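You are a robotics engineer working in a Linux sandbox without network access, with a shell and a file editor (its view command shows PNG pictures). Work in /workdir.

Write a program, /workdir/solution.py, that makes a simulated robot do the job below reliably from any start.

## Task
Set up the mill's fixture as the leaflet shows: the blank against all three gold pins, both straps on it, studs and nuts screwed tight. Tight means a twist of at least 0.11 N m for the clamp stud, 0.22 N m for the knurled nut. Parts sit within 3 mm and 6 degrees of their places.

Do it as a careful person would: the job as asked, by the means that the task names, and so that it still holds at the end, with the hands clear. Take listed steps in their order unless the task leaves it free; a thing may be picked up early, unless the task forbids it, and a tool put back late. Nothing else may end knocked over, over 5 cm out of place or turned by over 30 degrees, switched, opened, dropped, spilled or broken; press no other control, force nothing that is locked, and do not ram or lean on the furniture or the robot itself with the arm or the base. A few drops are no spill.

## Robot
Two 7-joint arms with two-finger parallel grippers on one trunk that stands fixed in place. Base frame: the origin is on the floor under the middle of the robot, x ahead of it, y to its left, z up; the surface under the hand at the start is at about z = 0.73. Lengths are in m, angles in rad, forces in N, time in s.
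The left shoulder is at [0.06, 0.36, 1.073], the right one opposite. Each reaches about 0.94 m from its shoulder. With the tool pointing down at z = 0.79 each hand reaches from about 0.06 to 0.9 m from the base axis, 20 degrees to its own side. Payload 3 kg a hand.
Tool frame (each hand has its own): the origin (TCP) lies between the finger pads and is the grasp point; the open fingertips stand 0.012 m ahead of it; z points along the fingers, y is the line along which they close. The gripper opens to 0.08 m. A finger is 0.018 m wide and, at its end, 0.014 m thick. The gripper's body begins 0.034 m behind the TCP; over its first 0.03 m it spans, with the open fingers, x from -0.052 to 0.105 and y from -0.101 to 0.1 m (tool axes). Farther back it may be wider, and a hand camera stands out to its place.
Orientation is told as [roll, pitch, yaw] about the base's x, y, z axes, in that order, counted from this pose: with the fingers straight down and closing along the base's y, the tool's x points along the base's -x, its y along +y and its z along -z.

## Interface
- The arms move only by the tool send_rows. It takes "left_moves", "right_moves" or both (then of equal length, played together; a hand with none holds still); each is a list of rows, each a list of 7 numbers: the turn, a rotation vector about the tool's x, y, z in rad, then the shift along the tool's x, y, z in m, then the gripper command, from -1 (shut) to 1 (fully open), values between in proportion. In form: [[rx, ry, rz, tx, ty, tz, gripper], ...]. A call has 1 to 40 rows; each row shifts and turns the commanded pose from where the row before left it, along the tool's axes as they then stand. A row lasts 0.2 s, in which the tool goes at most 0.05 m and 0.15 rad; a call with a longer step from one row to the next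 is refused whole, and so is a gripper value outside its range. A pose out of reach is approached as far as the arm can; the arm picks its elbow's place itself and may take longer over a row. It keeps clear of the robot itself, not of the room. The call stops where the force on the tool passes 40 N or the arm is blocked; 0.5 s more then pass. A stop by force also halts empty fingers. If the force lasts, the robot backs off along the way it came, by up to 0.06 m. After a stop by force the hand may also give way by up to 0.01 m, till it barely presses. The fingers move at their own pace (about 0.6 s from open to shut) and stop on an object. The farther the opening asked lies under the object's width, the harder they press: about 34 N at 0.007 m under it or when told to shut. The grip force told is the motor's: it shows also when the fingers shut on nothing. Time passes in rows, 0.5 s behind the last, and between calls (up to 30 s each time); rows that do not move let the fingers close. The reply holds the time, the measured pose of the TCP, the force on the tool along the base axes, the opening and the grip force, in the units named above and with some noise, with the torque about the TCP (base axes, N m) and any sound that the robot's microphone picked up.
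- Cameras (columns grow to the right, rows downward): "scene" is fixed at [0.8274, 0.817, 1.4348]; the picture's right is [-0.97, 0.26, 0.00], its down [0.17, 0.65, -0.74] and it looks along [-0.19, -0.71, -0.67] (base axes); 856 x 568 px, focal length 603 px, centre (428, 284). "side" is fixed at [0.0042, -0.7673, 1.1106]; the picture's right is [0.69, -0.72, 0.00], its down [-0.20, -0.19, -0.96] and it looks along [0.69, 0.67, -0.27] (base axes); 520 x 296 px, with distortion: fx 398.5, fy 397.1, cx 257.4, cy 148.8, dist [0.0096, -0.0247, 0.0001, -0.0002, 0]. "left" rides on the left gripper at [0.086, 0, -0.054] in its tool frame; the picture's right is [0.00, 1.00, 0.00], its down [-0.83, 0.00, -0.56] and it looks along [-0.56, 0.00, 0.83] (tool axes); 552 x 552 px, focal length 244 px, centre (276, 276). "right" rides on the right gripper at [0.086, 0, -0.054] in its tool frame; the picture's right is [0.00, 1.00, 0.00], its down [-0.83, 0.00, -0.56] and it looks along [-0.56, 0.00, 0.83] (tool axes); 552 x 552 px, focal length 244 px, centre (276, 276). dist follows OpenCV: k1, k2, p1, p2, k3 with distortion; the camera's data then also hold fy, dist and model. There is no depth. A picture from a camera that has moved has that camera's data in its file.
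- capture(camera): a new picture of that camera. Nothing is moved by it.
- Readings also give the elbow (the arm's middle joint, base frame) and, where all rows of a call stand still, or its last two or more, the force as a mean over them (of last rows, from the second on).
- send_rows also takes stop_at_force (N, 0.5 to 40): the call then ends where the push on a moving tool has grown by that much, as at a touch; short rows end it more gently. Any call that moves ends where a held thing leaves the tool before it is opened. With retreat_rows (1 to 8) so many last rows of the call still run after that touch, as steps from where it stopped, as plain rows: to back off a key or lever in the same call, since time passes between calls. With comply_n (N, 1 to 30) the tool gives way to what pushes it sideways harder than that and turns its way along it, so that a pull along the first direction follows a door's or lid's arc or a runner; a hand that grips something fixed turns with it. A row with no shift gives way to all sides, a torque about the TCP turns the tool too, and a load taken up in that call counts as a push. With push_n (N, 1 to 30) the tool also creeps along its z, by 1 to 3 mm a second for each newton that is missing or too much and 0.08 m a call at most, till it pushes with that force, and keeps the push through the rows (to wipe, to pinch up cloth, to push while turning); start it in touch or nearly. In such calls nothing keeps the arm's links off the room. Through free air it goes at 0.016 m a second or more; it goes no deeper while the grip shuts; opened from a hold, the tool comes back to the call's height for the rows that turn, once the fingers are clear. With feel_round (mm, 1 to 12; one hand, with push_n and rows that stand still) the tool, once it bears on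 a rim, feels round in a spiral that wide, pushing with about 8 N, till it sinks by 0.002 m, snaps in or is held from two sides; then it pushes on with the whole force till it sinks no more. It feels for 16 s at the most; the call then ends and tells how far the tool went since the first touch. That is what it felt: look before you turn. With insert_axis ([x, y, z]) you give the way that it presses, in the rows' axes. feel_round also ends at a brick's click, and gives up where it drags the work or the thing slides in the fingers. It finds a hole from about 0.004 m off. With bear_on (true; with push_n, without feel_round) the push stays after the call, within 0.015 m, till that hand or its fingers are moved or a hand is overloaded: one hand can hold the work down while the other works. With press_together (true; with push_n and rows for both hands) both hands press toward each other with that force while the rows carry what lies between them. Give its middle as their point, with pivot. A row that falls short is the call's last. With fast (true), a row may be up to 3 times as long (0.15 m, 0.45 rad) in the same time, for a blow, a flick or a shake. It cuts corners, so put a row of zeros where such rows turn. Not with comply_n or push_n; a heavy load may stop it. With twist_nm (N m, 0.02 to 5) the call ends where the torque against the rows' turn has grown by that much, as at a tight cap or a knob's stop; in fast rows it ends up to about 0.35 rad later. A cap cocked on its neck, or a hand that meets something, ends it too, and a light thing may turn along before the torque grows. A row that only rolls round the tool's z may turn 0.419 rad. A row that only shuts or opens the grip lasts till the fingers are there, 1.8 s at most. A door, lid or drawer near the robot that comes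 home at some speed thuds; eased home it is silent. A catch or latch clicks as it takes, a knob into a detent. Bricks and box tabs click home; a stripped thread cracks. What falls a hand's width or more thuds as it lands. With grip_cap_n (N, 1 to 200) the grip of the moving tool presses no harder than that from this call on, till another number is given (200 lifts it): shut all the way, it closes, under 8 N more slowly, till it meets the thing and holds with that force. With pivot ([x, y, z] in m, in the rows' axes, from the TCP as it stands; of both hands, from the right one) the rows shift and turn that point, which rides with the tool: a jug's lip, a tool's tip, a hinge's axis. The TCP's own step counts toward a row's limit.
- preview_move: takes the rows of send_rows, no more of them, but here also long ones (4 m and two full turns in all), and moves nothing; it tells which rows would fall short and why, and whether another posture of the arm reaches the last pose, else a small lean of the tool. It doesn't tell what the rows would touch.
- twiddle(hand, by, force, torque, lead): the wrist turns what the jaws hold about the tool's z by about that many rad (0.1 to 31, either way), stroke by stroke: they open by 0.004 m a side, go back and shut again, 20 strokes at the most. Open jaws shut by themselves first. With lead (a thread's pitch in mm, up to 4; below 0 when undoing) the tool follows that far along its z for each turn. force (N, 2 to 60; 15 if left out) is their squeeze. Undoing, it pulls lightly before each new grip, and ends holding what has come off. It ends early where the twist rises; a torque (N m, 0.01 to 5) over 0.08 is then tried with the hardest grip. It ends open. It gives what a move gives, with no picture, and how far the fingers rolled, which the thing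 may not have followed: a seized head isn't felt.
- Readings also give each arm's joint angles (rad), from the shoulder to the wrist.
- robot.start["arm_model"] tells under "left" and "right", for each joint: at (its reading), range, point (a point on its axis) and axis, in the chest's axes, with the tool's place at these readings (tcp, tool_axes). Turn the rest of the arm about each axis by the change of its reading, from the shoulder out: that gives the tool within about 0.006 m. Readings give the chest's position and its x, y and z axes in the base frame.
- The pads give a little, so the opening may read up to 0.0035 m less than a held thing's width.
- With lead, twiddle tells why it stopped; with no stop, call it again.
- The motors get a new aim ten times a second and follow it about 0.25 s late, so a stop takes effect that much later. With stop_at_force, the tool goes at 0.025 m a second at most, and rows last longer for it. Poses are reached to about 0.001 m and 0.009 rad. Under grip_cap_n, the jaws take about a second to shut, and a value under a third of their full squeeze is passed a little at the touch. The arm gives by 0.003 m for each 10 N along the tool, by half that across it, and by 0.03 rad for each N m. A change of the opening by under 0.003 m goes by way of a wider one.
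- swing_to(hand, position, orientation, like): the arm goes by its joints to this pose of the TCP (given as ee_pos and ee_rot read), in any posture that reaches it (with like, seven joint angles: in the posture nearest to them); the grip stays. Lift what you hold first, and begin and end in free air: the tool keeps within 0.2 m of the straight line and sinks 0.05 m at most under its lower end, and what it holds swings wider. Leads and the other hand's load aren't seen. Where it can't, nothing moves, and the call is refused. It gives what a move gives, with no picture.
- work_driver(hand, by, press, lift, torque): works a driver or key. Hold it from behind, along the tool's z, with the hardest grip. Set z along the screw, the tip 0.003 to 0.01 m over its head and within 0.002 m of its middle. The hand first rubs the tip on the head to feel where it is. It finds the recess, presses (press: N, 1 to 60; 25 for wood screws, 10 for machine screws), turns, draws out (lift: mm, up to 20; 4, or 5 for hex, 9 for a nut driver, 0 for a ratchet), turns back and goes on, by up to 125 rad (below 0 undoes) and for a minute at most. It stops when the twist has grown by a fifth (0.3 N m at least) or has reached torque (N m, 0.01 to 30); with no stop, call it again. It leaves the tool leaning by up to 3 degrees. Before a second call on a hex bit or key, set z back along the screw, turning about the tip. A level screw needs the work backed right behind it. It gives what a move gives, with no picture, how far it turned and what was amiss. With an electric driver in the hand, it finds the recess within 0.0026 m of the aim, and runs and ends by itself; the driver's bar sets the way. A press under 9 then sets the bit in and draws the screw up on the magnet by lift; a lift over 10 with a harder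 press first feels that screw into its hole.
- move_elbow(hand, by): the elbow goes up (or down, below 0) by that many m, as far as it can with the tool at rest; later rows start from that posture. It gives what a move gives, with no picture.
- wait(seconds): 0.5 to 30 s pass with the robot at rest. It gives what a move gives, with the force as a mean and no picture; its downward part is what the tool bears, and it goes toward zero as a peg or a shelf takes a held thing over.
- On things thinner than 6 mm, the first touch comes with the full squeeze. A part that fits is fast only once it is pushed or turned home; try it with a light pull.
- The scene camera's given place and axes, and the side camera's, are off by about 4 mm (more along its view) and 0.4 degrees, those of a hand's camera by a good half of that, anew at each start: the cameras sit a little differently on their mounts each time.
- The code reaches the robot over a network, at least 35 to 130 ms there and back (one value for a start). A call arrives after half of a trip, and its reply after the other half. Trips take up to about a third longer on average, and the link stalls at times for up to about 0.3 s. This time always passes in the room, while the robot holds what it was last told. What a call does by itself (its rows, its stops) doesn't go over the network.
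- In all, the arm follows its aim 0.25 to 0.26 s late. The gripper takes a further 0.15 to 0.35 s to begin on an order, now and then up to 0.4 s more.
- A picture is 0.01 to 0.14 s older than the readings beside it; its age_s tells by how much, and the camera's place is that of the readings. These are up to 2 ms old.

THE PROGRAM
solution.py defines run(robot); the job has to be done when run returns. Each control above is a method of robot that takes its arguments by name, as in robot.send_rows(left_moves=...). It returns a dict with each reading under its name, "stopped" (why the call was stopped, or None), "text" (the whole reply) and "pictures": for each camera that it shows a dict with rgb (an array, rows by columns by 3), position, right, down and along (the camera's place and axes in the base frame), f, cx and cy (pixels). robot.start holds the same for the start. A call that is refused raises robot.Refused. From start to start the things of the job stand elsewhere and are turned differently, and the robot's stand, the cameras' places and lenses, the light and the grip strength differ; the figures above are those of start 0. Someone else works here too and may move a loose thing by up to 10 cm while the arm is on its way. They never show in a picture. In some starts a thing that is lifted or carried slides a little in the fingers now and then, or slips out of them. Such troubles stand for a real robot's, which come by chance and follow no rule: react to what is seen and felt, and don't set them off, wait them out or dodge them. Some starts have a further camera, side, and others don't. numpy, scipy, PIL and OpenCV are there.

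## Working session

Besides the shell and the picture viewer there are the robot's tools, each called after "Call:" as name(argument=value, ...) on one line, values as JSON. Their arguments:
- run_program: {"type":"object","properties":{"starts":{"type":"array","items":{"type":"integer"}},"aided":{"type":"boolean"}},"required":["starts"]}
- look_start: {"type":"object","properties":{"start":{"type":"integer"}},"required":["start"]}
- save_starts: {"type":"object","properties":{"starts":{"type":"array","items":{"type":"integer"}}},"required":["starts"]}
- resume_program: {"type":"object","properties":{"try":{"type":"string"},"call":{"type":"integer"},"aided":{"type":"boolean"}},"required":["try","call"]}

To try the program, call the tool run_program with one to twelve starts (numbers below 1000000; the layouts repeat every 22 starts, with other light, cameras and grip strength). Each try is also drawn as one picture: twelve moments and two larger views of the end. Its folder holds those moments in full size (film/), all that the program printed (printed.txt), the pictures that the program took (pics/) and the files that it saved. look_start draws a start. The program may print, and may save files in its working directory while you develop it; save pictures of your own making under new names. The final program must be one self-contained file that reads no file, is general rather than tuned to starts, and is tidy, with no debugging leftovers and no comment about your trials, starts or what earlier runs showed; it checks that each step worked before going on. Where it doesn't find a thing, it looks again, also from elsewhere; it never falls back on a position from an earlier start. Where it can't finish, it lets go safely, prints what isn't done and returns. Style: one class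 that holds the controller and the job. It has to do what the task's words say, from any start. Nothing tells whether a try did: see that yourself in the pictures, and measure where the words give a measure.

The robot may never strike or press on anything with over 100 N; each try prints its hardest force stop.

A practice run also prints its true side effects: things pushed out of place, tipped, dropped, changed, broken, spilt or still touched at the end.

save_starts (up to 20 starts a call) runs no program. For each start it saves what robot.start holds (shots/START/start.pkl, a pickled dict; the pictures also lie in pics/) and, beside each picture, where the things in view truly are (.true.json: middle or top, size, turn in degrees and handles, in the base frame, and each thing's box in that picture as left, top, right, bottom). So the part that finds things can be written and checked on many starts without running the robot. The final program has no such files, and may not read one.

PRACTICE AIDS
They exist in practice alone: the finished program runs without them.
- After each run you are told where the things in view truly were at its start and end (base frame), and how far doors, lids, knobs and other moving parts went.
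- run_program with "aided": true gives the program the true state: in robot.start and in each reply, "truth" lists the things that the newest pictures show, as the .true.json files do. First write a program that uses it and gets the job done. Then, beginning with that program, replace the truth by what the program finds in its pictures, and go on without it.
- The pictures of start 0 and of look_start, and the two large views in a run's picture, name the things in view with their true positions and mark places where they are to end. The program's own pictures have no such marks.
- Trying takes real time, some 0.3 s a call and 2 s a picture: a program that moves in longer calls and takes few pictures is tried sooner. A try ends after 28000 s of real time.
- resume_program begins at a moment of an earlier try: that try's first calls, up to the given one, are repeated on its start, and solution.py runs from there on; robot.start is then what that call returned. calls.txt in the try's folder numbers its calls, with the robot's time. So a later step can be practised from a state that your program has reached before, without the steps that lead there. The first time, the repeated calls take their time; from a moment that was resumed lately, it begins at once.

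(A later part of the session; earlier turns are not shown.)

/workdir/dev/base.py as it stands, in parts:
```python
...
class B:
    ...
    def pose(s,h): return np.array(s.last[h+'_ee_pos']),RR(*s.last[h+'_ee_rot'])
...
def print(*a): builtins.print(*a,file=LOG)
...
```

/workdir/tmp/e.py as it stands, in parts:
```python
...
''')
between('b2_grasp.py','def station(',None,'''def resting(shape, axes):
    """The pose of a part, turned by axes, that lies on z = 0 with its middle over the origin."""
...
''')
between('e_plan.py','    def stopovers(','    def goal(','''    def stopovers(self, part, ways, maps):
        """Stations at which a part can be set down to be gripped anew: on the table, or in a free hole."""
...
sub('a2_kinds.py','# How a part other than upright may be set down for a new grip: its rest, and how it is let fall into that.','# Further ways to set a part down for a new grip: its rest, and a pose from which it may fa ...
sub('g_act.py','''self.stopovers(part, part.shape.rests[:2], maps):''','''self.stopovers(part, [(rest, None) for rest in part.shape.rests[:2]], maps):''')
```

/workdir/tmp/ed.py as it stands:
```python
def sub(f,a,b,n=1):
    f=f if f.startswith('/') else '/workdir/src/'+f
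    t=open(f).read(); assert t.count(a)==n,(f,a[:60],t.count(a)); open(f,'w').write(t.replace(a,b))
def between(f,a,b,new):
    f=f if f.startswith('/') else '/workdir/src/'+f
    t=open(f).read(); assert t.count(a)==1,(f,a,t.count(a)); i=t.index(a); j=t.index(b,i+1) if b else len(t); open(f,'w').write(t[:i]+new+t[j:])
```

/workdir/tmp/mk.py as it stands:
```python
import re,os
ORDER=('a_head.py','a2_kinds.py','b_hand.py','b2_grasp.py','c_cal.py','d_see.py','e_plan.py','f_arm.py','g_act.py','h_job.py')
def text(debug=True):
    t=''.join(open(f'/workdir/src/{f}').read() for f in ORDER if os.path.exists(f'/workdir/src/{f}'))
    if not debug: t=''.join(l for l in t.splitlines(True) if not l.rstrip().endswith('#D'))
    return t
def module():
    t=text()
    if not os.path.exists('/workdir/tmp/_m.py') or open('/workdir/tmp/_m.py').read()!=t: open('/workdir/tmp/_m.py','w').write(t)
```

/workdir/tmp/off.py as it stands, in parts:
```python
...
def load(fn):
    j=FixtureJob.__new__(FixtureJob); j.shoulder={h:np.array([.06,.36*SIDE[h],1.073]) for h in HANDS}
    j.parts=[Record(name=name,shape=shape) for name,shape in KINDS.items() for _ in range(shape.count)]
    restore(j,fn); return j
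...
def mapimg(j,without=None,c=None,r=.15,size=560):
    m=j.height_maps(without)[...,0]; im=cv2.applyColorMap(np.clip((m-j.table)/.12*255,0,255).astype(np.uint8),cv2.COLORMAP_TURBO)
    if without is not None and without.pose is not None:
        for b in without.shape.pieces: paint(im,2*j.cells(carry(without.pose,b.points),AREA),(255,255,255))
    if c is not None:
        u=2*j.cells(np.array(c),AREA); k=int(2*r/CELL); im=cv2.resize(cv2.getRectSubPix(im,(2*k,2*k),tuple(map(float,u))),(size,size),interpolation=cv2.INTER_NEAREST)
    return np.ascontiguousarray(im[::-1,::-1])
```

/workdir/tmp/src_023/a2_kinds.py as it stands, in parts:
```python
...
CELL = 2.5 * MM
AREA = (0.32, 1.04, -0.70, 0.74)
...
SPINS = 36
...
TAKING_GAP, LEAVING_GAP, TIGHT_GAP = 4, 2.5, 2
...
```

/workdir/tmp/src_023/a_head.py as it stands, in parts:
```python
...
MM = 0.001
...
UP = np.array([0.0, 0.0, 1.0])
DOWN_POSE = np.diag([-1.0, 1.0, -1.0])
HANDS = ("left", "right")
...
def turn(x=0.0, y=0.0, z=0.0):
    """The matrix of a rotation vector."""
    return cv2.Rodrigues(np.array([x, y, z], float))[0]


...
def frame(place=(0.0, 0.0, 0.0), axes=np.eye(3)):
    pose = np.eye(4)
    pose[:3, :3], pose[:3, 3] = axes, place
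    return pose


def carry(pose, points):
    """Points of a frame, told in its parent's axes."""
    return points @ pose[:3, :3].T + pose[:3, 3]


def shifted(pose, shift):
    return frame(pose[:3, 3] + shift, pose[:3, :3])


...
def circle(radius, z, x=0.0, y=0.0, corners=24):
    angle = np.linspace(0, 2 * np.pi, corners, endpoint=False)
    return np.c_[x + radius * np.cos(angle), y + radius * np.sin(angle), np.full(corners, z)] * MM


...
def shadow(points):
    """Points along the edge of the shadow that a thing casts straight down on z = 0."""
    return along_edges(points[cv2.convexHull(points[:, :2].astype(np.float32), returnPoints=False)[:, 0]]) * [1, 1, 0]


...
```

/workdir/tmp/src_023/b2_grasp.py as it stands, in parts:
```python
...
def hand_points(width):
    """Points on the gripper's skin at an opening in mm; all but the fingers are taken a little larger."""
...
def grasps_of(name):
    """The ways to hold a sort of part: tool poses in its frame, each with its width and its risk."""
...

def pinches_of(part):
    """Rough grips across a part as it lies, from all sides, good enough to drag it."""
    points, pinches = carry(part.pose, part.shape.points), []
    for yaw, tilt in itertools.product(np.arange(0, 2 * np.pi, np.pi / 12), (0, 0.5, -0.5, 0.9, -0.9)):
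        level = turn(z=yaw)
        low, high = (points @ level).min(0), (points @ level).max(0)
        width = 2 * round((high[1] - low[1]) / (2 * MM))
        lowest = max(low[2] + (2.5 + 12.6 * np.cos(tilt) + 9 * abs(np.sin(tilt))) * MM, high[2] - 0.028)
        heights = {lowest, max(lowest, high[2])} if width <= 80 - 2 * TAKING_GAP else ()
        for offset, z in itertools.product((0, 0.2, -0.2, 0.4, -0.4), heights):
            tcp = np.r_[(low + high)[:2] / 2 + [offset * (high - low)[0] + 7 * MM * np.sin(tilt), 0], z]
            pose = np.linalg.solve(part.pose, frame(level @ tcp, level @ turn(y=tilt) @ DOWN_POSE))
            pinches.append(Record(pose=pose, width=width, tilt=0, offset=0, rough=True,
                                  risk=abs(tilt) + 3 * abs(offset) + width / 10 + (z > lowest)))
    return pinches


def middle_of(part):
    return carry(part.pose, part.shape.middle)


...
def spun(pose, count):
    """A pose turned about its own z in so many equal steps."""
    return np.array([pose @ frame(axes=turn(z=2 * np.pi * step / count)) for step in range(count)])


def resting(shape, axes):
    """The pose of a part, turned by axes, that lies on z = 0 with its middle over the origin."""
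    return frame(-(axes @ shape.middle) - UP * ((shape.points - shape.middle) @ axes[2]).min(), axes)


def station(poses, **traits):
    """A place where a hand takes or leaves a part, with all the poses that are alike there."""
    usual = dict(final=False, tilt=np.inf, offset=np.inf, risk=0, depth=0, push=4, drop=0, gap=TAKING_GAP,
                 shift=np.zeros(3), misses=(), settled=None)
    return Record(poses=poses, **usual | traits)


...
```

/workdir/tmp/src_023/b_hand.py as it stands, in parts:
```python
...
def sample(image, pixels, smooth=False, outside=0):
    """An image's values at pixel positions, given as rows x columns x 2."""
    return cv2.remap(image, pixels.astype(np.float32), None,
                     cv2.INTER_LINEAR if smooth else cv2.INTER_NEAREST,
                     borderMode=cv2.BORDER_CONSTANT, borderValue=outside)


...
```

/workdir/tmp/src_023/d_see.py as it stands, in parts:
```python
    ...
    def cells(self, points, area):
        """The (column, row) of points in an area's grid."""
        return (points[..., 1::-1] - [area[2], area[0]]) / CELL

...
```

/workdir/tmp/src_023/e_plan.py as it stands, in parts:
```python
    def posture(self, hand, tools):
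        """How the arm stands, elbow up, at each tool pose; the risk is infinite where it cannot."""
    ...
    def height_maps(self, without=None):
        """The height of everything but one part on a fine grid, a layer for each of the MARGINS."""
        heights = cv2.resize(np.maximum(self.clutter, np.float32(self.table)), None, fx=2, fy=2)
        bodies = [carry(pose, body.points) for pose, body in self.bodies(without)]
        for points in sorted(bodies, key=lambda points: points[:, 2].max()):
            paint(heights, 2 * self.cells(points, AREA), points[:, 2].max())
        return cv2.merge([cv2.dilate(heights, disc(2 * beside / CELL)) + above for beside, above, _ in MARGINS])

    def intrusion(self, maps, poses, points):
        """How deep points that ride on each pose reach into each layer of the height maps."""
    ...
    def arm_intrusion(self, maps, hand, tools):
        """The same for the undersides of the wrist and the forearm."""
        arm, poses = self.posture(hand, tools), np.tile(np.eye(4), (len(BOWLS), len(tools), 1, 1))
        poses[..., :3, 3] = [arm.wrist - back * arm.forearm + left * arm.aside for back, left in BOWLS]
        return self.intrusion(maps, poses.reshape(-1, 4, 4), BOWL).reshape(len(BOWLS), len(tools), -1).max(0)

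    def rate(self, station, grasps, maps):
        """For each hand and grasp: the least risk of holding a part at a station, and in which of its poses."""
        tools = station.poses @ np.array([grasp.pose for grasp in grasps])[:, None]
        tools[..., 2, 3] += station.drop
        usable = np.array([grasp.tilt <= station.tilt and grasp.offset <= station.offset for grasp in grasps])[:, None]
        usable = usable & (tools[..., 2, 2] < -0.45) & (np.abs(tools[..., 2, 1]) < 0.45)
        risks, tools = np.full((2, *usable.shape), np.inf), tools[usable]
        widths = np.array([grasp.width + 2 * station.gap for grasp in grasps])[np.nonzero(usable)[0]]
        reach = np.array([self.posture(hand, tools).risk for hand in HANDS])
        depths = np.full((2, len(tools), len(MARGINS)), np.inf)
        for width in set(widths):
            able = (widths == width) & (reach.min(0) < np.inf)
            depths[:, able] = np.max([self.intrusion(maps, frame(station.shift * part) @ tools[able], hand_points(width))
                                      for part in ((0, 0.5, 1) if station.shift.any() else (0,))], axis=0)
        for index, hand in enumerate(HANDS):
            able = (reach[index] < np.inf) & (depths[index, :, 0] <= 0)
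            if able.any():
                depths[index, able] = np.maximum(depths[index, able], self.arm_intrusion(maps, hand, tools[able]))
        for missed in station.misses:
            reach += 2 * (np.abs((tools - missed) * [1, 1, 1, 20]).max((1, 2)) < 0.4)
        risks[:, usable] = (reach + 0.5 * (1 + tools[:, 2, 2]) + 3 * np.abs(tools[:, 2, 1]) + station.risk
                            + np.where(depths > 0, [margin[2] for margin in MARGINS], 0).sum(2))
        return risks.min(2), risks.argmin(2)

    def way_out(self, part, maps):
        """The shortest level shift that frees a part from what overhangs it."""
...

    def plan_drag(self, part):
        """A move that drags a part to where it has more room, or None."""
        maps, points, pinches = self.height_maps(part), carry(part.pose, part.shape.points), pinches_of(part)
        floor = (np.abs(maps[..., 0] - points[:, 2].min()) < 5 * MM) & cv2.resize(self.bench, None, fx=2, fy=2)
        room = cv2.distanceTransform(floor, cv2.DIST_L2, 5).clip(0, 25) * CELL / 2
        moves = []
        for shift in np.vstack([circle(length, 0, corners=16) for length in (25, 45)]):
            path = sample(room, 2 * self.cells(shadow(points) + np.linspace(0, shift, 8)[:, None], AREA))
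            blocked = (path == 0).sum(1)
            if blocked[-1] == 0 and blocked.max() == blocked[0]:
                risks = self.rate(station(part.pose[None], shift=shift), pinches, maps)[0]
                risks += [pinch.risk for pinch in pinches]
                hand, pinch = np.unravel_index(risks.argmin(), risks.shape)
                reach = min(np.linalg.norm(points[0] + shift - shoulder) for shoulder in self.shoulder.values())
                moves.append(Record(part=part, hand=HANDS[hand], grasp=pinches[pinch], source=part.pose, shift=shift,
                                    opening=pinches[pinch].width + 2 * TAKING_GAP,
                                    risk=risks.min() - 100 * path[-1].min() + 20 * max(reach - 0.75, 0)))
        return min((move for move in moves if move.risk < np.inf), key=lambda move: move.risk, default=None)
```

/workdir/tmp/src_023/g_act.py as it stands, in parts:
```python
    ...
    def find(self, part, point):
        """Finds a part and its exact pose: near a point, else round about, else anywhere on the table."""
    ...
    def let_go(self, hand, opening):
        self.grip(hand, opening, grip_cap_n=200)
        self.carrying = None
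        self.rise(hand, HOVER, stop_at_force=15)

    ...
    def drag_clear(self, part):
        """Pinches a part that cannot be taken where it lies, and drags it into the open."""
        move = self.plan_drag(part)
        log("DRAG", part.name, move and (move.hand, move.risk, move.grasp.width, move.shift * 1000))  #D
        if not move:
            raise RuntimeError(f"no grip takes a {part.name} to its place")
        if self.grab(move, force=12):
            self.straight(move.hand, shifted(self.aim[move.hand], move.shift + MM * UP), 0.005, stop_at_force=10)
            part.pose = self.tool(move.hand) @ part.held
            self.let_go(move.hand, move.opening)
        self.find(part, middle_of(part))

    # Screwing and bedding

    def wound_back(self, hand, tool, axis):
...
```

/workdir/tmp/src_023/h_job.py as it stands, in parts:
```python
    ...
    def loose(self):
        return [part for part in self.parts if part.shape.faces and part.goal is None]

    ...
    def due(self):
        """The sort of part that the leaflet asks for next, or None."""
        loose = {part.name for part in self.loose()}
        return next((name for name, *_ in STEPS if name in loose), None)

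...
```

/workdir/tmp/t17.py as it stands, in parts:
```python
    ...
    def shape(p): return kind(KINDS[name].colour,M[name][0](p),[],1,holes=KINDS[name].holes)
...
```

```bash
cd /workdir && W=220 tmp/L 023_start13 "MOVE block" | tail -32; echo; W=220 tmp/L 023_start28 "MOVE washer" | head -60
```

```text
329 715.0 down [ 0.64 -0.2 0.97] [0.1, 0.7, 0.7]
330 716.5 gripped 41.80 42 [1.0, -0.4, -0.6] 37.20
331 718.3 lifted 41.80 [0.8, 0.2, -2.2]
333 724.5 held block edges 0.79 0.83 shift [ 0.09 -0.02 0.33] turn 0.28 w 41.80
336 727.8 touch -3.02 [0.07 0.48] [0.9, 0.1, -0.1]
338 731.8 MOVE block right final risk 0.19 grasp 0.16 42 [ 0. 0. 28.] tilts [0. 0.] from [552.5 165. 730.34] to [662.78 -42.22 780.34] shift [0. 0. 0.]
340 736.9 elbow right [ 0.75 0.85 0.08 1.46 -0.08 0.83 -1.76]
341 736.9 hover block score 0.76 moved [ 0.46 0.98 -0. ] 1.13
343 740.3 down [ 1.04 -0.08 0.06] [-0.1, 0.1, -0.4]
344 742.0 gripped 41.70 42 [0.5, 0.6, -0.4] 37.20
345 743.8 lifted 41.70 [0.4, -0.1, -1.5]
347 748.0 held block edges 0.70 0.76 shift [-0.61 0.01 -0.16] turn 0.00 w 41.70
350 751.5 touch 7.09 [-1.04 -0.21] [-1.0, -0.6, 0.3]
351 751.5 .. send_rows {'push_n': 14, 'feel_round': 3, 'insert_axis': [0.0019999986666669333, 0.0019999946666709335, 0.9999960000053335]} | the right tool went since the first touch: [-0.0002, -0.0003, -0.0078] stopped i
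351 754.2 felt -0.61 [-1.24 -0.21] [-0.3, -0.3, 1.6]
354 758.3 placed block 1 edges [0.74 0.48 0. ] off [-0.04 -0.22 -0.59] 0.00
354 758.3 MOVE ball left final risk 1.36 grasp 1.21 16 [ 0. 0. 42.] tilts [10. 10.] from [810.82 136.45 730.34] to [662.92 104.78 778.34] shift [0. 0. 0.]
357 774.5 elbow left [ 0.23 0.97 0.09 1.26 -0.17 0.75 -2.74]
358 774.5 hover ball score 0.75 moved [0.52 0.29 0. ] 0.59
360 777.9 down [0.07 0.17 0.16] [0.1, 0.1, 0.0]
361 779.4 gripped 14.60 16 [0.4, -0.2, -0.1] 37.60
362 779.4 .. send_rows {'stop_at_force': 15} | stopped in row 2 (left hand): the held thing left the tool; the commanded pose is now the measured one
366 794.8 elbow left [ 0.49 1.11 -0.42 0.94 0.41 1.16 1.14]
368 796.1 elbow left [ 0.37 1.07 -0.18 0.95 0.18 1.13 1.22]
372 803.8 search ball []
372 803.8 inspect ball [811.33 136.73 755.28] 0.04 -> 0 None strays []
378 817.7 search ball [0.49]
378 817.7 inspect ball [811.33 136.73 755.28] 0.16 -> 0.49 [853.98 136.72 739.34] tilt 90 strays []
384 835.5 search ball [0.55]
384 835.5 inspect ball [853.98 136.72 739.34] 0.04 -> 0.55 [853.65 136.98 739.29] tilt 90 strays []
384 835.5 DRAG ball None
384 835.5 TROUBLE no grip takes a ball to its place

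532 1082.3 MOVE washer right final risk 0.27 grasp 0.07 26 [0. 0. 9.5] tilts [0. 0.] from [ 780.82 -193.87 750.99] to [715. -63.09 846.99] shift [0. 0. 0.]
535 1091.7 hover washer score 0.62 moved [-0.33 0.82 0. ] 0.88
537 1095.2 down [ 0.11 -0.04 -0.09] [0.7, 0.2, -0.6]
538 1096.2 gripped 25.10 26 [-0.8, 0.5, -1.0] 23.90
539 1098.0 lifted 25.10 [-0.1, -0.7, -1.1]
541 1101.6 held washer edges 0.38 0.55 shift [-0.38 -0.01 -0.67] turn 0.46 w 24.90
544 1104.9 touch 6.55 [ 0.06 -0.03] [-0.8, 0.1, -0.6]
547 1109.1 placed washer 1 edges [0.66 0.05 0.04] off [ 0.29 -0. 0.7 ] 0.00
547 1109.1 MOVE washer right final risk 0.49 grasp 0.28 26 [-1.22 0. 9.39] tilts [10. 10.] from [ 781.31 -239.1 750.99] to [715.33 122.91 846.99] shift [0. 0. 0.]
549 1113.1 hover washer score 0.57 moved [-0.74 -0.29 0. ] 0.80
551 1116.5 down [ 0.08 -0.08 0.01] [-0.9, -0.2, -0.4]
552 1117.5 gripped 24.70 26 [-0.2, -0.3, -0.3] 24.30
553 1119.3 lifted 24.70 [0.4, -0.4, -0.3]
554 1119.3 .. send_rows {} | stopped in row 10 (right hand): the held thing left the tool; the commanded pose is now the measured one
554 1121.8 LOST washer
562 1137.2 elbow right [ 0.6 0.89 -0.42 1.32 0.39 1.01 1.1 ]
563 1137.2 search washer [0.74]
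563 1137.2 inspect washer [ 762.03 -132.06 760.99] 0.04 -> 0.74 [ 765.09 -169.79 745.49] tilt 0 strays []
563 1137.2 MOVE washer right relay risk 6.26 grasp 0.35 26 [ 0. 0. 13.] tilts [0. 0.] from [ 765.09 -169.79 742.99] to [ 555. -150. 730.99] shift [0. 0. 0.]
565 1143.7 hover washer score 0.77 moved [-0.59 0.69 0. ] 0.91
567 1146.9 down [-0.51 0.1 0.51] [0.3, 0.1, 0.3]
568 1148.1 gripped 24.00 26 [0.6, 0.4, 0.1] 24.00
569 1149.9 lifted 24.00 [-1.1, -0.5, 0.3]
570 1149.9 .. send_rows {} | stopped in row 11 (right hand): the held thing left the tool; the commanded pose is now the measured one
570 1152.6 LOST washer
578 1167.3 search washer [0.89]
578 1167.3 inspect washer [ 643.76 -158. 760.99] 0.04 -> 0.89 [ 654.63 -151.12 733.49] tilt 0 strays []
578 1167.3 DRAG washer ('right', np.float64(0.31586904987377107), 26, array([-17.68, -17.68, 0. ]))
580 1175.7 hover washer score 0.79 moved [-0.53 0.82 0. ] 0.98
582 1179.1 down [ 0.7 0.26 -0.06] [-0.2, -0.7, 0.2]
583 1181.1 gripped 0.00 26 [0.7, -0.7, 2.2] 18.80
591 1196.3 search washer [0.88]
591 1196.3 inspect washer [ 654.1 -150.31 733.49] 0.04 -> 0.88 [ 654.87 -142.21 733.49] tilt 0 strays []
591 1196.3 DRAG washer ('right', np.float64(0.3183861907011982), 26, array([ -9.57, -23.1 , 0. ]))
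593 1204.1 hover washer score 0.80 moved [-0.74 0.63 0. ] 0.97
595 1207.3 down [-0.53 0.63 -0.26] [0.2, -0.3, -0.3]
596 1209.7 gripped 0.10 26 [1.7, -0.4, 3.4] 12.40
604 1225.3 search washer [0.83]
604 1225.3 inspect washer [ 654.13 -141.57 733.49] 0.04 -> 0.83 [ 653.64 -132.71 733.49] tilt 0 strays []
604 1225.3 DRAG washer ('right', np.float64(0.921822776607085), 26, array([-31.82, -31.82, 0. ]))
606 1233.2 hover washer score 0.73 moved [-0.53 0.67 0. ] 0.85
608 1236.5 down [-0.32 0.29 0.44] [0.0, 0.3, 0.6]
609 1238.5 gripped 0.00 26 [-1.1, -0.1, -0.9] 16.10
617 1253.7 search washer [0.79]
617 1253.7 inspect washer [ 653.12 -132.04 733.49] 0.04 -> 0.79 [ 654.92 -129.07 733.49] tilt 0 strays []
617 1253.7 DRAG washer ('right', np.float64(1.2206810788325155), 26, array([-17.22, -41.57, 0. ]))
619 1262.0 hover washer score 0.71 moved [-0.54 0.55 0. ] 0.77
621 1265.3 down [ 0.32 -0.42 -0.16] [-0.8, 0.2, 0.2]
622 1267.6 gripped 0.00 26 [0.6, 0.5, 2.0] 9.40
630 1282.8 search washer [0.81]
630 1282.8 inspect washer [ 654.38 -128.52 733.49] 0.04 -> 0.81 [ 655.38 -125.63 733.49] tilt 0 strays []
630 1282.8 DRAG washer ('right', np.float64(1.5193723403410928), 26, array([-17.22, -41.57, 0. ]))
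632 1290.4 hover washer score 0.71 moved [-0.33 0.19 0. ] 0.38
634 1293.6 down [ 0.25 -0.71 0.04] [-0.2, 0.2, -0.6]
635 1295.8 gripped 0.00 26 [-0.9, 0.2, -0.1] 12.60
643 1312.4 elbow right [ 0.72 0.56 -0.39 1.84 0.28 0.81 1.11]
644 1312.4 search washer [0.8]
644 1312.4 inspect washer [ 655.05 -125.44 733.49] 0.04 -> 0.80 [ 655.44 -125.98 733.49] tilt 0 strays []
644 1312.4 DRAG washer ('right', np.float64(1.5191666605625853), 26, array([-17.22, -41.57, 0. ]))
646 1321.7 hover washer score 0.71 moved [-0.87 0.82 0. ] 1.20
```

View /workdir/runs/023_start13/film.png

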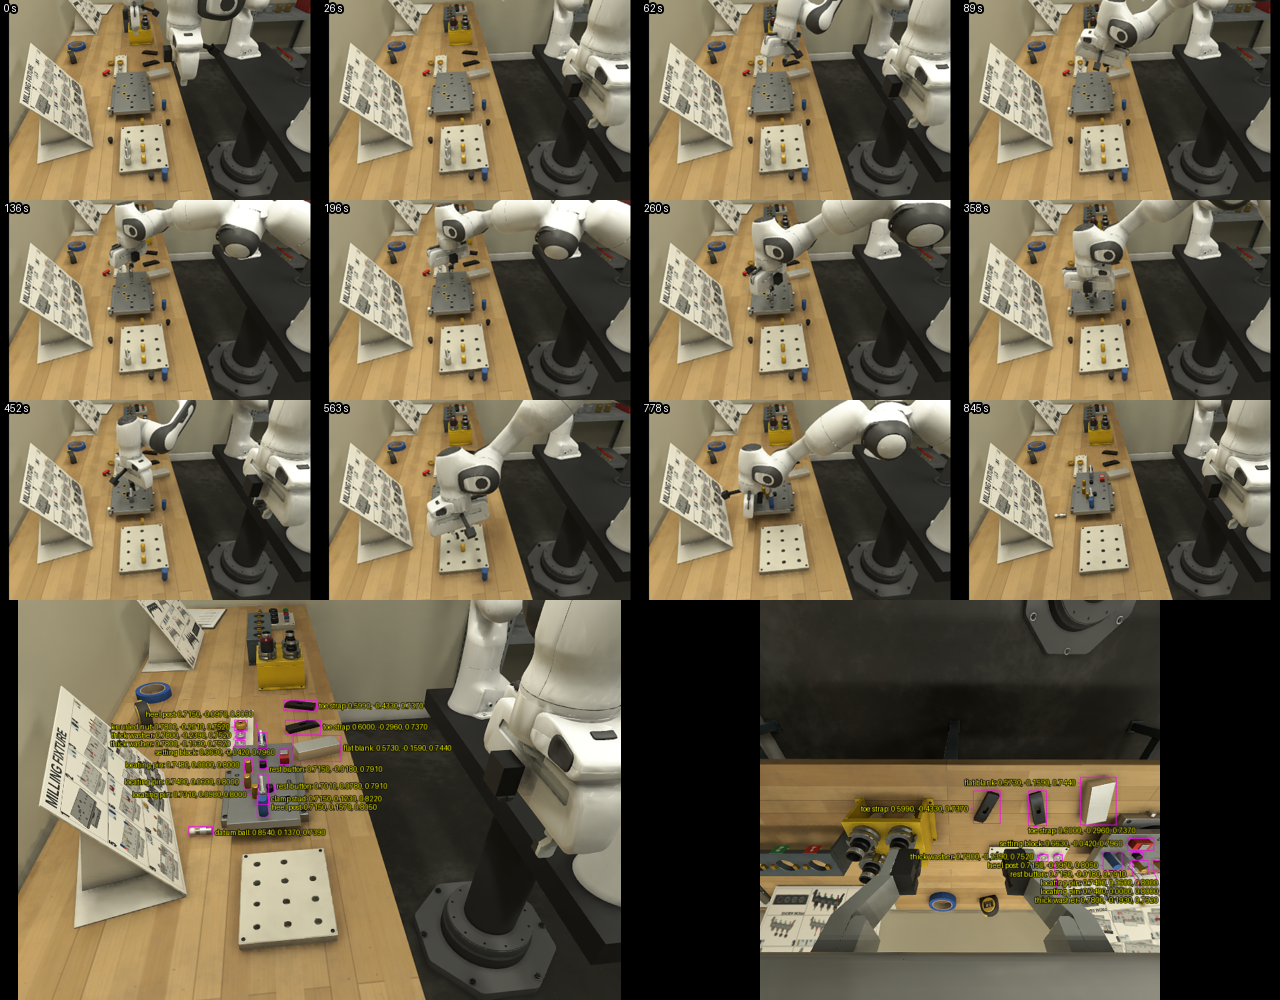

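```bash
cd /workdir/tmp && export OMP_NUM_THREADS=1 OPENBLAS_NUM_THREADS=1 && cat > t42.py <<'E'
from off import *
np.set_printoptions(precision=3,suppress=True)
ims=[]
for run,name,call in (('023_start13','ball',9999),('023_start28','washer',580)):
    fn=[f for f in sorted(glob.glob(f'/workdir/runs/{run}/*_cp.z')) if int(f.split('/')[-1][:4])<call][-1]
    j=load(fn); p=[q for q in j.loose() if q.name==name][0]; print(fn,middle_of(p),p.pose[:3,2])
    ims.append(mapimg(j,p,middle_of(p)))
    maps=j.height_maps(p)
    pin=pinches_of(p); tools=np.array([p.pose@g.pose for g in pin])
    reach=np.array([j.posture(h,tools).risk for h in HANDS])
    d=np.array([j.intrusion(maps,t[None],hand_points(g.width+8))[0,0] for t,g in zip(tools,pin)])
    ok=np.isfinite(reach).any(0)
    print(len(pin),'reach',ok.sum(),'free',(d<=0).sum(),'both',(ok&(d<=0)).sum())
    for k in np.flatnonzero(ok)[np.argsort(d[ok])][:6]: print(round(d[k]*1000,1),reach[:,k],pin[k].width,'z',tools[k][:3,2],'x',tools[k][:3,0],tools[k][:3,3],j.arm_intrusion(maps,'left',tools[k][None])[0,0])
cv2.imwrite('a.png',np.hstack(ims))
E
python t42.py
```

```text
/workdir/runs/023_start13/0384_cp.z [0.854 0.137 0.739] [ 1.    -0.008 -0.   ]
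1200 reach 166 free 27 both 0
13.5 [0.286   inf] 24 z [ 0.463 -0.124 -0.878] x [ 0.848 -0.227  0.479] [0.869 0.133 0.748] 0.006902575492858887
13.5 [0.449   inf] 32 z [ 0.415  0.24  -0.878] x [0.76  0.439 0.479] [0.866 0.144 0.748] -0.04073798656463623
13.5 [0.208   inf] 24 z [ 0.463  0.124 -0.878] x [0.848 0.227 0.479] [0.869 0.141 0.748] -0.010828256607055664
13.5 [0.169   inf] 18 z [ 0.479 -0.    -0.878] x [ 0.878 -0.     0.479] [0.87  0.137 0.748] 0.0005082488059997559
13.6 [0.169   inf] 18 z [ 0.479 -0.    -0.878] x [ 0.878 -0.     0.479] [0.87  0.137 0.748] 0.0005454421043395996
13.6 [0.286   inf] 24 z [ 0.463 -0.124 -0.878] x [ 0.848 -0.227  0.479] [0.869 0.133 0.748] 0.006939828395843506
/workdir/runs/023_start28/0578_cp.z [ 0.655 -0.151  0.733] [-0. -0.  1.]
600 reach 395 free 66 both 31
-2.8 [0.628   inf] 26 z [ 0.339  0.339 -0.878] x [0.621 0.621 0.479] [ 0.645 -0.161  0.749] -0.15022563934326172
-2.8 [  inf 0.199] 26 z [ 0.     0.479 -0.878] x [0.    0.878 0.479] [ 0.655 -0.149  0.749] -0.11242032051086426
-2.8 [  inf 0.192] 26 z [ 0.     0.479 -0.878] x [0.    0.878 0.479] [ 0.655 -0.165  0.749] -0.14815270900726318
-2.8 [ inf 0.18] 26 z [ 0.     0.479 -0.878] x [-0.    -0.878 -0.479] [ 0.655 -0.154  0.749] -0.13729459047317505
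-2.8 [  inf 0.183] 26 z [ 0.     0.479 -0.878] x [-0.    -0.878 -0.479] [ 0.655 -0.144  0.749] -0.11243116855621338
-2.8 [  inf 0.197] 26 z [ 0.     0.479 -0.878] x [0.    0.878 0.479] [ 0.655 -0.154  0.749] -0.13729459047317505
```

View /workdir/tmp/a.png

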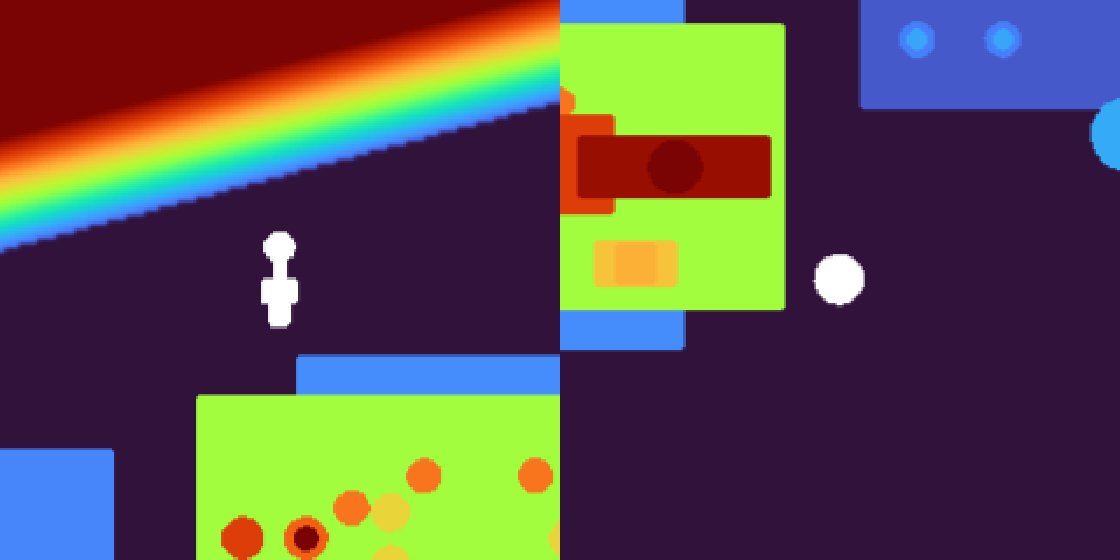

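```bash
cd /workdir/tmp && export OMP_NUM_THREADS=1 OPENBLAS_NUM_THREADS=1 && cat > t43.py <<'E'
from off import *
np.set_printoptions(precision=3,suppress=True)
def pinches2(part,tilts=(0,.17,-.17,.35,-.35,.52,-.52,.7,-.7,.9,-.9),leans=(0,)):
    points, pinches = carry(part.pose, part.shape.points), []
    for yaw, tilt, lean in itertools.product(np.arange(0, 2 * np.pi, np.pi / 12), tilts, leans):
        level = turn(z=yaw)
        low, high = (points @ level).min(0), (points @ level).max(0)
        width = 2 * round((high[1] - low[1]) / (2 * MM))
        if width>72: continue
        axes=turn(y=tilt)@DOWN_POSE
        corner=axes@np.array([-9*np.sign(tilt),0,12])*MM
        for offset, up in itertools.product((0, 0.2, -0.2, 0.4, -0.4), (0,1)):
            tip=np.r_[(low + high)[:2] / 2 + [offset * (high - low)[0], 0], max(low[2]+MM,high[2]-0.04,up*((low[2]+high[2])/2-3*MM))]
            pose=frame(level@(tip-turn(x=lean)@corner),level@turn(x=lean)@axes)
            pinches.append(Record(pose=np.linalg.solve(part.pose,pose),width=width,tilt=0,offset=0,rough=True,risk=abs(tilt)))
    return pinches
if __name__=='__main__':
  fn=sorted(glob.glob(f'/workdir/runs/023_start13/*_cp.z'))[-1]
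  j=load(fn); p=[q for q in j.loose() if q.name=='ball'][0]; maps=j.height_maps(p)
  for leans in ((0,),(.25,-.25)):
    pin=pinches2(p,leans=leans); t=time.time(); r=j.rate(station(p.pose[None]),pin,maps)[0]; print(len(pin),np.isfinite(r).sum(),time.time()-t)
    tools=np.array([p.pose@g.pose for g in pin])
    reach=np.array([j.posture(h,tools).risk for h in HANDS]); ok=np.isfinite(reach).any(0)
    d=np.array([j.intrusion(maps,t[None],hand_points(g.width+8))[0,0] if o else 1 for t,g,o in zip(tools,pin,ok)])
    for k in np.argsort(d)[:6]: print(round(d[k]*1000,1),reach[:,k],pin[k].width,'z',tools[k][:3,2],'x',tools[k][:3,0],tools[k][:3,3],j.arm_intrusion(maps,'left',tools[k][None])[0,0])
E
python t43.py
```

```text
2640 4 0.02184128761291504
-5.8 [0.422   inf] 18 z [ 0.343 -0.    -0.939] x [ 0.939 -0.     0.343] [0.868 0.137 0.751] -0.022624492645263672
-0.8 [0.467   inf] 18 z [ 0.343 -0.    -0.939] x [ 0.939 -0.     0.343] [0.868 0.137 0.746] -0.01766890287399292
-0.2 [0.412   inf] 24 z [ 0.331 -0.089 -0.939] x [ 0.907 -0.243  0.343] [0.867 0.134 0.751] -0.020296335220336914
-0.2 [0.562   inf] 24 z [ 0.331  0.089 -0.939] x [0.907 0.243 0.343] [0.867 0.14  0.751] -0.028134703636169434
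4.0 [0.502   inf] 32 z [ 0.43   0.248 -0.868] x [0.752 0.434 0.497] [0.871 0.147 0.751] -0.04155474901199341
4.0 [0.294   inf] 24 z [ 0.48  -0.129 -0.868] x [ 0.838 -0.225  0.497] [0.874 0.132 0.751] 0.007527351379394531
5280 0 0.03110814094543457
2.7 [0.069   inf] 32 z [ 0.413 -0.03  -0.91 ] x [0.771 0.543 0.332] [0.871 0.151 0.75 ] -0.02176189422607422
7.6 [0.101   inf] 32 z [ 0.413 -0.03  -0.91 ] x [0.771 0.543 0.332] [0.871 0.151 0.745] -0.016810297966003418
10.3 [0.541   inf] 18 z [ 0.497  0.215 -0.841] x [ 0.868 -0.123  0.481] [0.875 0.133 0.751] -0.032450854778289795
10.3 [0.354   inf] 18 z [ 0.497 -0.215 -0.841] x [0.868 0.123 0.481] [0.875 0.141 0.751] -0.028358399868011475
10.7 [0.586   inf] 24 z [ 0.1   -0.279 -0.955] x [ 0.963 -0.215  0.164] [0.842 0.144 0.749] -0.055311501026153564
12.2 [0.199   inf] 18 z [ 0.343 -0.232 -0.91 ] x [0.939 0.085 0.332] [0.868 0.141 0.75 ] -0.02558046579360962
```

```bash
cd /workdir/tmp && export OMP_NUM_THREADS=1 OPENBLAS_NUM_THREADS=1 && cat > t44.py <<'E'
from off import *
np.set_printoptions(precision=0,suppress=True)
rng=np.random.default_rng(int(sys.argv[1])); N=int(sys.argv[2])
CASES=[('ball',1),('pin',1),('button',1),('button',2),('post',1),('stud',1),('block',1),('washer',0),('nut',0),('nut',2),('strap',0)]
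def stage(run,name):
    for fn in sorted(glob.glob(f'/workdir/runs/{run}/*_cp.z')):
        j=load(fn)
        if j.due()==name: return j
def graspable(j,p):
    maps=j.height_maps(p)
    return np.isfinite(j.rate(station(spun(p.pose,p.shape.folds or SPINS),gap=2,shift=j.way_out(p,maps)),grasps_of(p.name),maps)[0]).any()
tot=np.zeros(4,int); fails=[]
for run in ('023_start22','023_start20','023_start23'):
  for name,ri in CASES:
    j=stage(run,name); p=[q for q in j.loose() if q.name==name][0]; sh=p.shape; maps=j.height_maps(p); res=[]
    while len(res)<N:
        xy=j.fixture[:2,3]+rng.uniform([-.2,-.4],[.17,.4])
        pose=frame(np.r_[xy,j.table],turn(z=rng.uniform(0,6.3)))@resting(sh,sh.rests[ri])
        if j.intrusion(maps,np.eye(4)[None],shadow(carry(pose,sh.points))+(j.table+.003)*UP)[0,0]>0: continue
        if not j.bench[tuple(np.round(j.cells(pose[:3,3],AREA)[::-1]).astype(int))]: continue
        p.pose=pose; k=0; p.misses=[]
        while not graspable(j,p):
            m=j.plan_drag(p) if k<5 else None
            if m is None: k=-1-k; break
            p.pose=shifted(p.pose,m.shift); k+=1
        res.append(k); tot[3 if k<0 else min(k,2)]+=1
        if k<0: fails.append((run,name,ri,pose,k))
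print('direct, one drag, more, fail',tot)
for f in fails: print(f[0],f[1],f[2],(f[3][:2,3]-stage(f[0],'stud').fixture[:2,3])*1000,f[4])
pickle.dump(fails,open('fails.pkl','wb'))
E
time timeout 580 python t44.py 1 12
```

```text
direct, one drag, more, fail [304  35  10  47]
023_start22 pin 1 [150. -50.] -1
023_start22 pin 1 [112. 126.] -1
023_start22 button 1 [161. -91.] -1
023_start22 button 1 [ 115. -287.] -1
023_start22 button 2 [ 127. -147.] -1
023_start22 button 2 [124. -65.] -1
023_start22 button 2 [143.  98.] -1
023_start22 button 2 [158. -34.] -1
023_start22 post 1 [147. -13.] -1
023_start22 post 1 [ -99. -110.] -1
023_start22 post 1 [ 174. -101.] -1
023_start22 stud 1 [ 134. -106.] -1
023_start22 block 1 [-145.  -76.] -6
023_start22 block 1 [ 119. -136.] -1
023_start22 washer 0 [ -64. -199.] -6
023_start22 washer 0 [145. -43.] -1
023_start22 washer 0 [ -41. -177.] -6
023_start22 nut 0 [  96. -134.] -1
023_start22 nut 2 [152. -11.] -1
023_start20 ball 1 [ 164. -267.] -6
023_start20 ball 1 [161. 111.] -1
023_start20 pin 1 [ 111. -169.] -1
023_start20 pin 1 [109. 136.] -6
023_start20 button 1 [ 164. -172.] -1
023_start20 button 1 [117. 121.] -6
023_start20 post 1 [154. -55.] -1
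023_start20 stud 1 [ 120. -300.] -1
023_start20 washer 0 [121. -76.] -1
023_start20 washer 0 [ 128. -331.] -6
023_start20 washer 0 [ 128. -147.] -1
023_start20 washer 0 [112.  84.] -1
023_start20 washer 0 [112.  20.] -1
023_start20 nut 2 [164. -68.] -1
023_start20 nut 2 [166. -23.] -1
023_start20 strap 0 [148. -32.] -1
023_start23 ball 1 [   6. -224.] -6
023_start23 ball 1 [ -39. -158.] -1
023_start23 pin 1 [-68. 181.] -6
023_start23 button 1 [ 59. 268.] -1
023_start23 stud 1 [ 110. -155.] -1
023_start23 stud 1 [131.  85.] -6
023_start23 stud 1 [113. 205.] -1
023_start23 stud 1 [ 136. -113.] -1
023_start23 block 1 [-148.  -43.] -6
023_start23 block 1 [146. -17.] -1
023_start23 washer 0 [153. 149.] -1
023_start23 washer 0 [131.  19.] -1
real	1m4.385s
user	1m6.654s
sys	0m2.511s
```

```bash
cd /workdir/tmp && export OMP_NUM_THREADS=1 OPENBLAS_NUM_THREADS=1 && python - <<'E'
from ed import *
between('b2_grasp.py','def pinches_of(part):','def middle_of','''def pinches_of(part):
    """Rough grips with the fingers' lowest corner across a part as it lies, good enough to drag it."""
    points, pinches = carry(part.pose, part.shape.points), []
    bottom, top = points[:, 2].min(), points[:, 2].max()
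    heights = sorted({max(z, bottom + MM) for z in (top - 0.04, (bottom + top) / 2 - 3 * MM, top - 0.012)})
    for yaw, tilt in itertools.product(np.linspace(0, 2 * np.pi, 24, endpoint=False), np.linspace(-0.9, 0.9, 13)):
        level, axes = turn(z=yaw), turn(y=tilt) @ DOWN_POSE
        low, high = (points @ level).min(0), (points @ level).max(0)
        width, corner = 2 * round((high[1] - low[1]) / (2 * MM)), np.array([np.clip(-60 * tilt, -8, 8), 0, 12.3]) * MM
        for offset, z in itertools.product((0, 0.2, -0.2, 0.4, -0.4), heights if width <= 80 - 2 * TAKING_GAP else ()):
            tcp = np.r_[(low + high)[:2] / 2 + [offset * (high - low)[0], 0], z] - axes @ corner
            pinches.append(Record(pose=np.linalg.solve(part.pose, frame(level @ tcp, level @ axes)), width=width,
                                  risk=abs(tilt) + 4 * abs(offset) + width / 10 + 60 * (z - heights[0]),
                                  tilt=0, offset=0, rough=True))
    return pinches


''')
between('e_plan.py','    def plan_drag(self, part):',None,'''    def plan_drag(self, part):
        """A move that drags a part to where it can be gripped, or at least has more room; else None."""
        maps, points, pinches = self.height_maps(part), carry(part.pose, part.shape.points), pinches_of(part)
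        floor = (np.abs(maps[..., 0] - points[:, 2].min()) < 5 * MM) & cv2.resize(self.bench, None, fx=2, fy=2)
        room = cv2.distanceTransform(floor, cv2.DIST_L2, 5).clip(0, 40) * CELL / 2

        def risks_of(grasps, pose, **traits):
            place = station(spun(pose, 1 if grasps is pinches else part.shape.folds or SPINS), **traits)
            return self.rate(place, grasps, maps)[0] + [grasp.risk for grasp in grasps]

        order = np.argsort(risks_of(pinches, part.pose, misses=part.misses).min(0))
        pinches, moves = [pinches[index] for index in order[:200]], []
        for shift in np.vstack([circle(length, 0, corners=16) for length in (20, 45, 80)]):
            path = sample(room, 2 * self.cells(shadow(points) + np.linspace(0, shift, 16)[:, None], AREA))
            blocked = (path == 0).sum(1)
            if blocked[-1] or blocked.max() > blocked[0]:
                continue
            risks = risks_of(pinches, part.pose, shift=shift, misses=part.misses)
            if risks.min() < np.inf:
                hand, pinch = np.unravel_index(risks.argmin(), risks.shape)
                reach = min(np.linalg.norm(points[0] + shift - shoulder) for shoulder in self.shoulder.values())
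                onward = min(risks_of(grasps_of(part.name), shifted(part.pose, shift)).min(), 8)
                moves.append(Record(part=part, hand=HANDS[hand], grasp=pinches[pinch], source=part.pose, shift=shift,
                                    opening=pinches[pinch].width + 2 * TAKING_GAP,
                                    risk=risks.min() + onward - 60 * path[-1].min() + 20 * max(reach - 0.72, 0)))
        return min(moves, key=lambda move: move.risk, default=None)
''')
sub('e_plan.py','''            depths[:, able] = np.max([self.intrusion(maps, frame(station.shift * part) @ tools[able], hand_points(width))
                                      for part in ((0, 0.5, 1) if station.shift.any() else (0,))], axis=0)
''','''            depths[:, able] = np.max([self.intrusion(maps, frame(shift) @ tools[able], hand_points(width))
                                      for shift in shifts], axis=0)
''')
sub('e_plan.py','''        for width in set(widths):
''','''        shifts = np.linspace(0, station.shift, int(np.ceil(np.linalg.norm(station.shift) / 0.015)) + 1)
        for width in set(widths):
''')
sub('g_act.py','''            self.let_go(move.hand, move.opening)
        self.find(part, middle_of(part))
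''','''            self.let_go(move.hand, move.opening)
        else:
            part.misses.append(move.source @ move.grasp.pose)
        self.find(part, middle_of(part))
''')
E
time timeout 580 python t44.py 1 12
```

```text
direct, one drag, more, fail [304  55   7  30]
023_start22 pin 1 [150. -50.] -1
023_start22 pin 1 [112. 126.] -1
023_start22 button 1 [161. -91.] -1
023_start22 button 1 [ 115. -287.] -1
023_start22 button 2 [ 127. -147.] -1
023_start22 button 2 [124. -65.] -1
023_start22 button 2 [158. -34.] -1
023_start22 post 1 [147. -13.] -1
023_start22 post 1 [ -99. -110.] -1
023_start22 post 1 [ 174. -101.] -1
023_start22 stud 1 [ 134. -106.] -1
023_start22 block 1 [ 119. -136.] -1
023_start22 washer 0 [145. -43.] -1
023_start22 nut 0 [  96. -134.] -1
023_start22 nut 2 [152. -11.] -1
023_start20 pin 1 [ 111. -169.] -1
023_start20 button 1 [ 164. -172.] -1
023_start20 post 1 [154. -55.] -1
023_start20 washer 0 [121. -76.] -1
023_start20 washer 0 [ 128. -147.] -1
023_start20 washer 0 [112.  84.] -1
023_start20 washer 0 [112.  20.] -1
023_start20 nut 2 [164. -68.] -1
023_start20 strap 0 [148. -32.] -1
023_start23 ball 1 [ -39. -158.] -1
023_start23 pin 1 [-68. 181.] -6
023_start23 stud 1 [ 110. -155.] -1
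023_start23 stud 1 [113. 205.] -1
023_start23 stud 1 [ 136. -113.] -1
023_start23 washer 0 [131.  19.] -1
real	1m12.544s
user	1m15.680s
sys	0m3.201s
```

```bash
cd /workdir && for f in runs/02[0-3]_start*/log.txt; do awk -v f=$(basename $(dirname $f)) '/MOVE ball/{w=$13; t=$0; sub(/.*tilts/,"",t); sub(/from.*/,"",t); printf "\n%s w%s %s", f, w, t; on=1; next} /MOVE/{on=0} on&&/gripped/{printf " g%s", $6} on&&/left the tool/{printf " LEFT"} on&&/held ball/{s=$0; sub(/.*shift/,"",s); printf " %s", s}' $f; done | grep -v w18 | cut -c1-150; echo; echo LOST events; for f in runs/02[0-3]_start*/log.txt; do awk -v f=$(basename $(dirname $f)) '/MOVE/{m=$6; t0=0} /gripped/{t0=$2} /left the tool/{s=$0; sub(/.*stopped in/,"",s); sub(/\(.*/,"",s); c=$0; sub(/.*send_rows/,"",c); sub(/\|.*/,"",c); print f, m, "call began", $2-t0, "s after grip;", s, c}' $f; done | cut -c1-140
```

```text
022_start11 w16  [0. 0.]  g14.60  [ 0.36 -0.02 -0.4 ] turn 0.30 w 14.60 
022_start13 w16  [10.02 10.  ]  g14.60  [ 0.09 -0.02  0.1 ] turn 0.01 w 14.60 
022_start14 w16  [10. 10.]  g14.50  [ 0.1  -0.03 -0.01] turn 0.43 w 14.50 
022_start16 w16  [0. 0.]  g14.50  [ 0.63 -0.04  0.12] turn 0.62 w 14.50 
023_start13 w16  [10. 10.]  g14.60 LEFT

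LOST events
021_start18 pin call began 1.7 s after grip;  row 3   {} 
021_start18 post call began 1.8 s after grip;  row 17   {} 
021_start6 nut call began 1.7 s after grip;  row 13   {} 
022_start11 button call began 1.8 s after grip;  row 15   {} 
022_start11 nut call began 1.8 s after grip;  row 15   {} 
022_start12 button call began 1.8 s after grip;  row 13   {} 
022_start13 block call began 1.8 s after grip;  row 7   {} 
022_start13 strap call began 1.8 s after grip;  row 20   {} 
022_start14 post call began 1.8 s after grip;  row 16   {} 
022_start14 post call began 0 s after grip;  row 4   {'stop_at_force': 10} 
022_start15 button call began 1.8 s after grip;  row 8   {} 
022_start15 pin call began 1.8 s after grip;  row 11   {} 
022_start15 blank call began 3.3 s after grip;  row 2   {'stop_at_force': 15} 
022_start4 ball call began 0 s after grip;  row 2   {'stop_at_force': 15} 
022_start4 nut call began 0 s after grip;  row 2   {'stop_at_force': 15} 
022_start4 nut call began 1.8 s after grip;  row 15   {} 
022_start5 block call began 0 s after grip;  row 2   {'stop_at_force': 15} 
023_start12 strap call began 1.7 s after grip;  row 3   {} 
023_start12 strap call began 1.7 s after grip;  row 40   {} 
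023_start13 ball call began 0 s after grip;  row 2   {'stop_at_force': 15} 
023_start23 block call began 0 s after grip;  row 2   {'stop_at_force': 15} 
023_start25 nut call began 1.8 s after grip;  row 10   {} 
023_start28 washer call began 1.8 s after grip;  row 10   {} 
023_start28 washer call began 1.8 s after grip;  row 11   {} 
```

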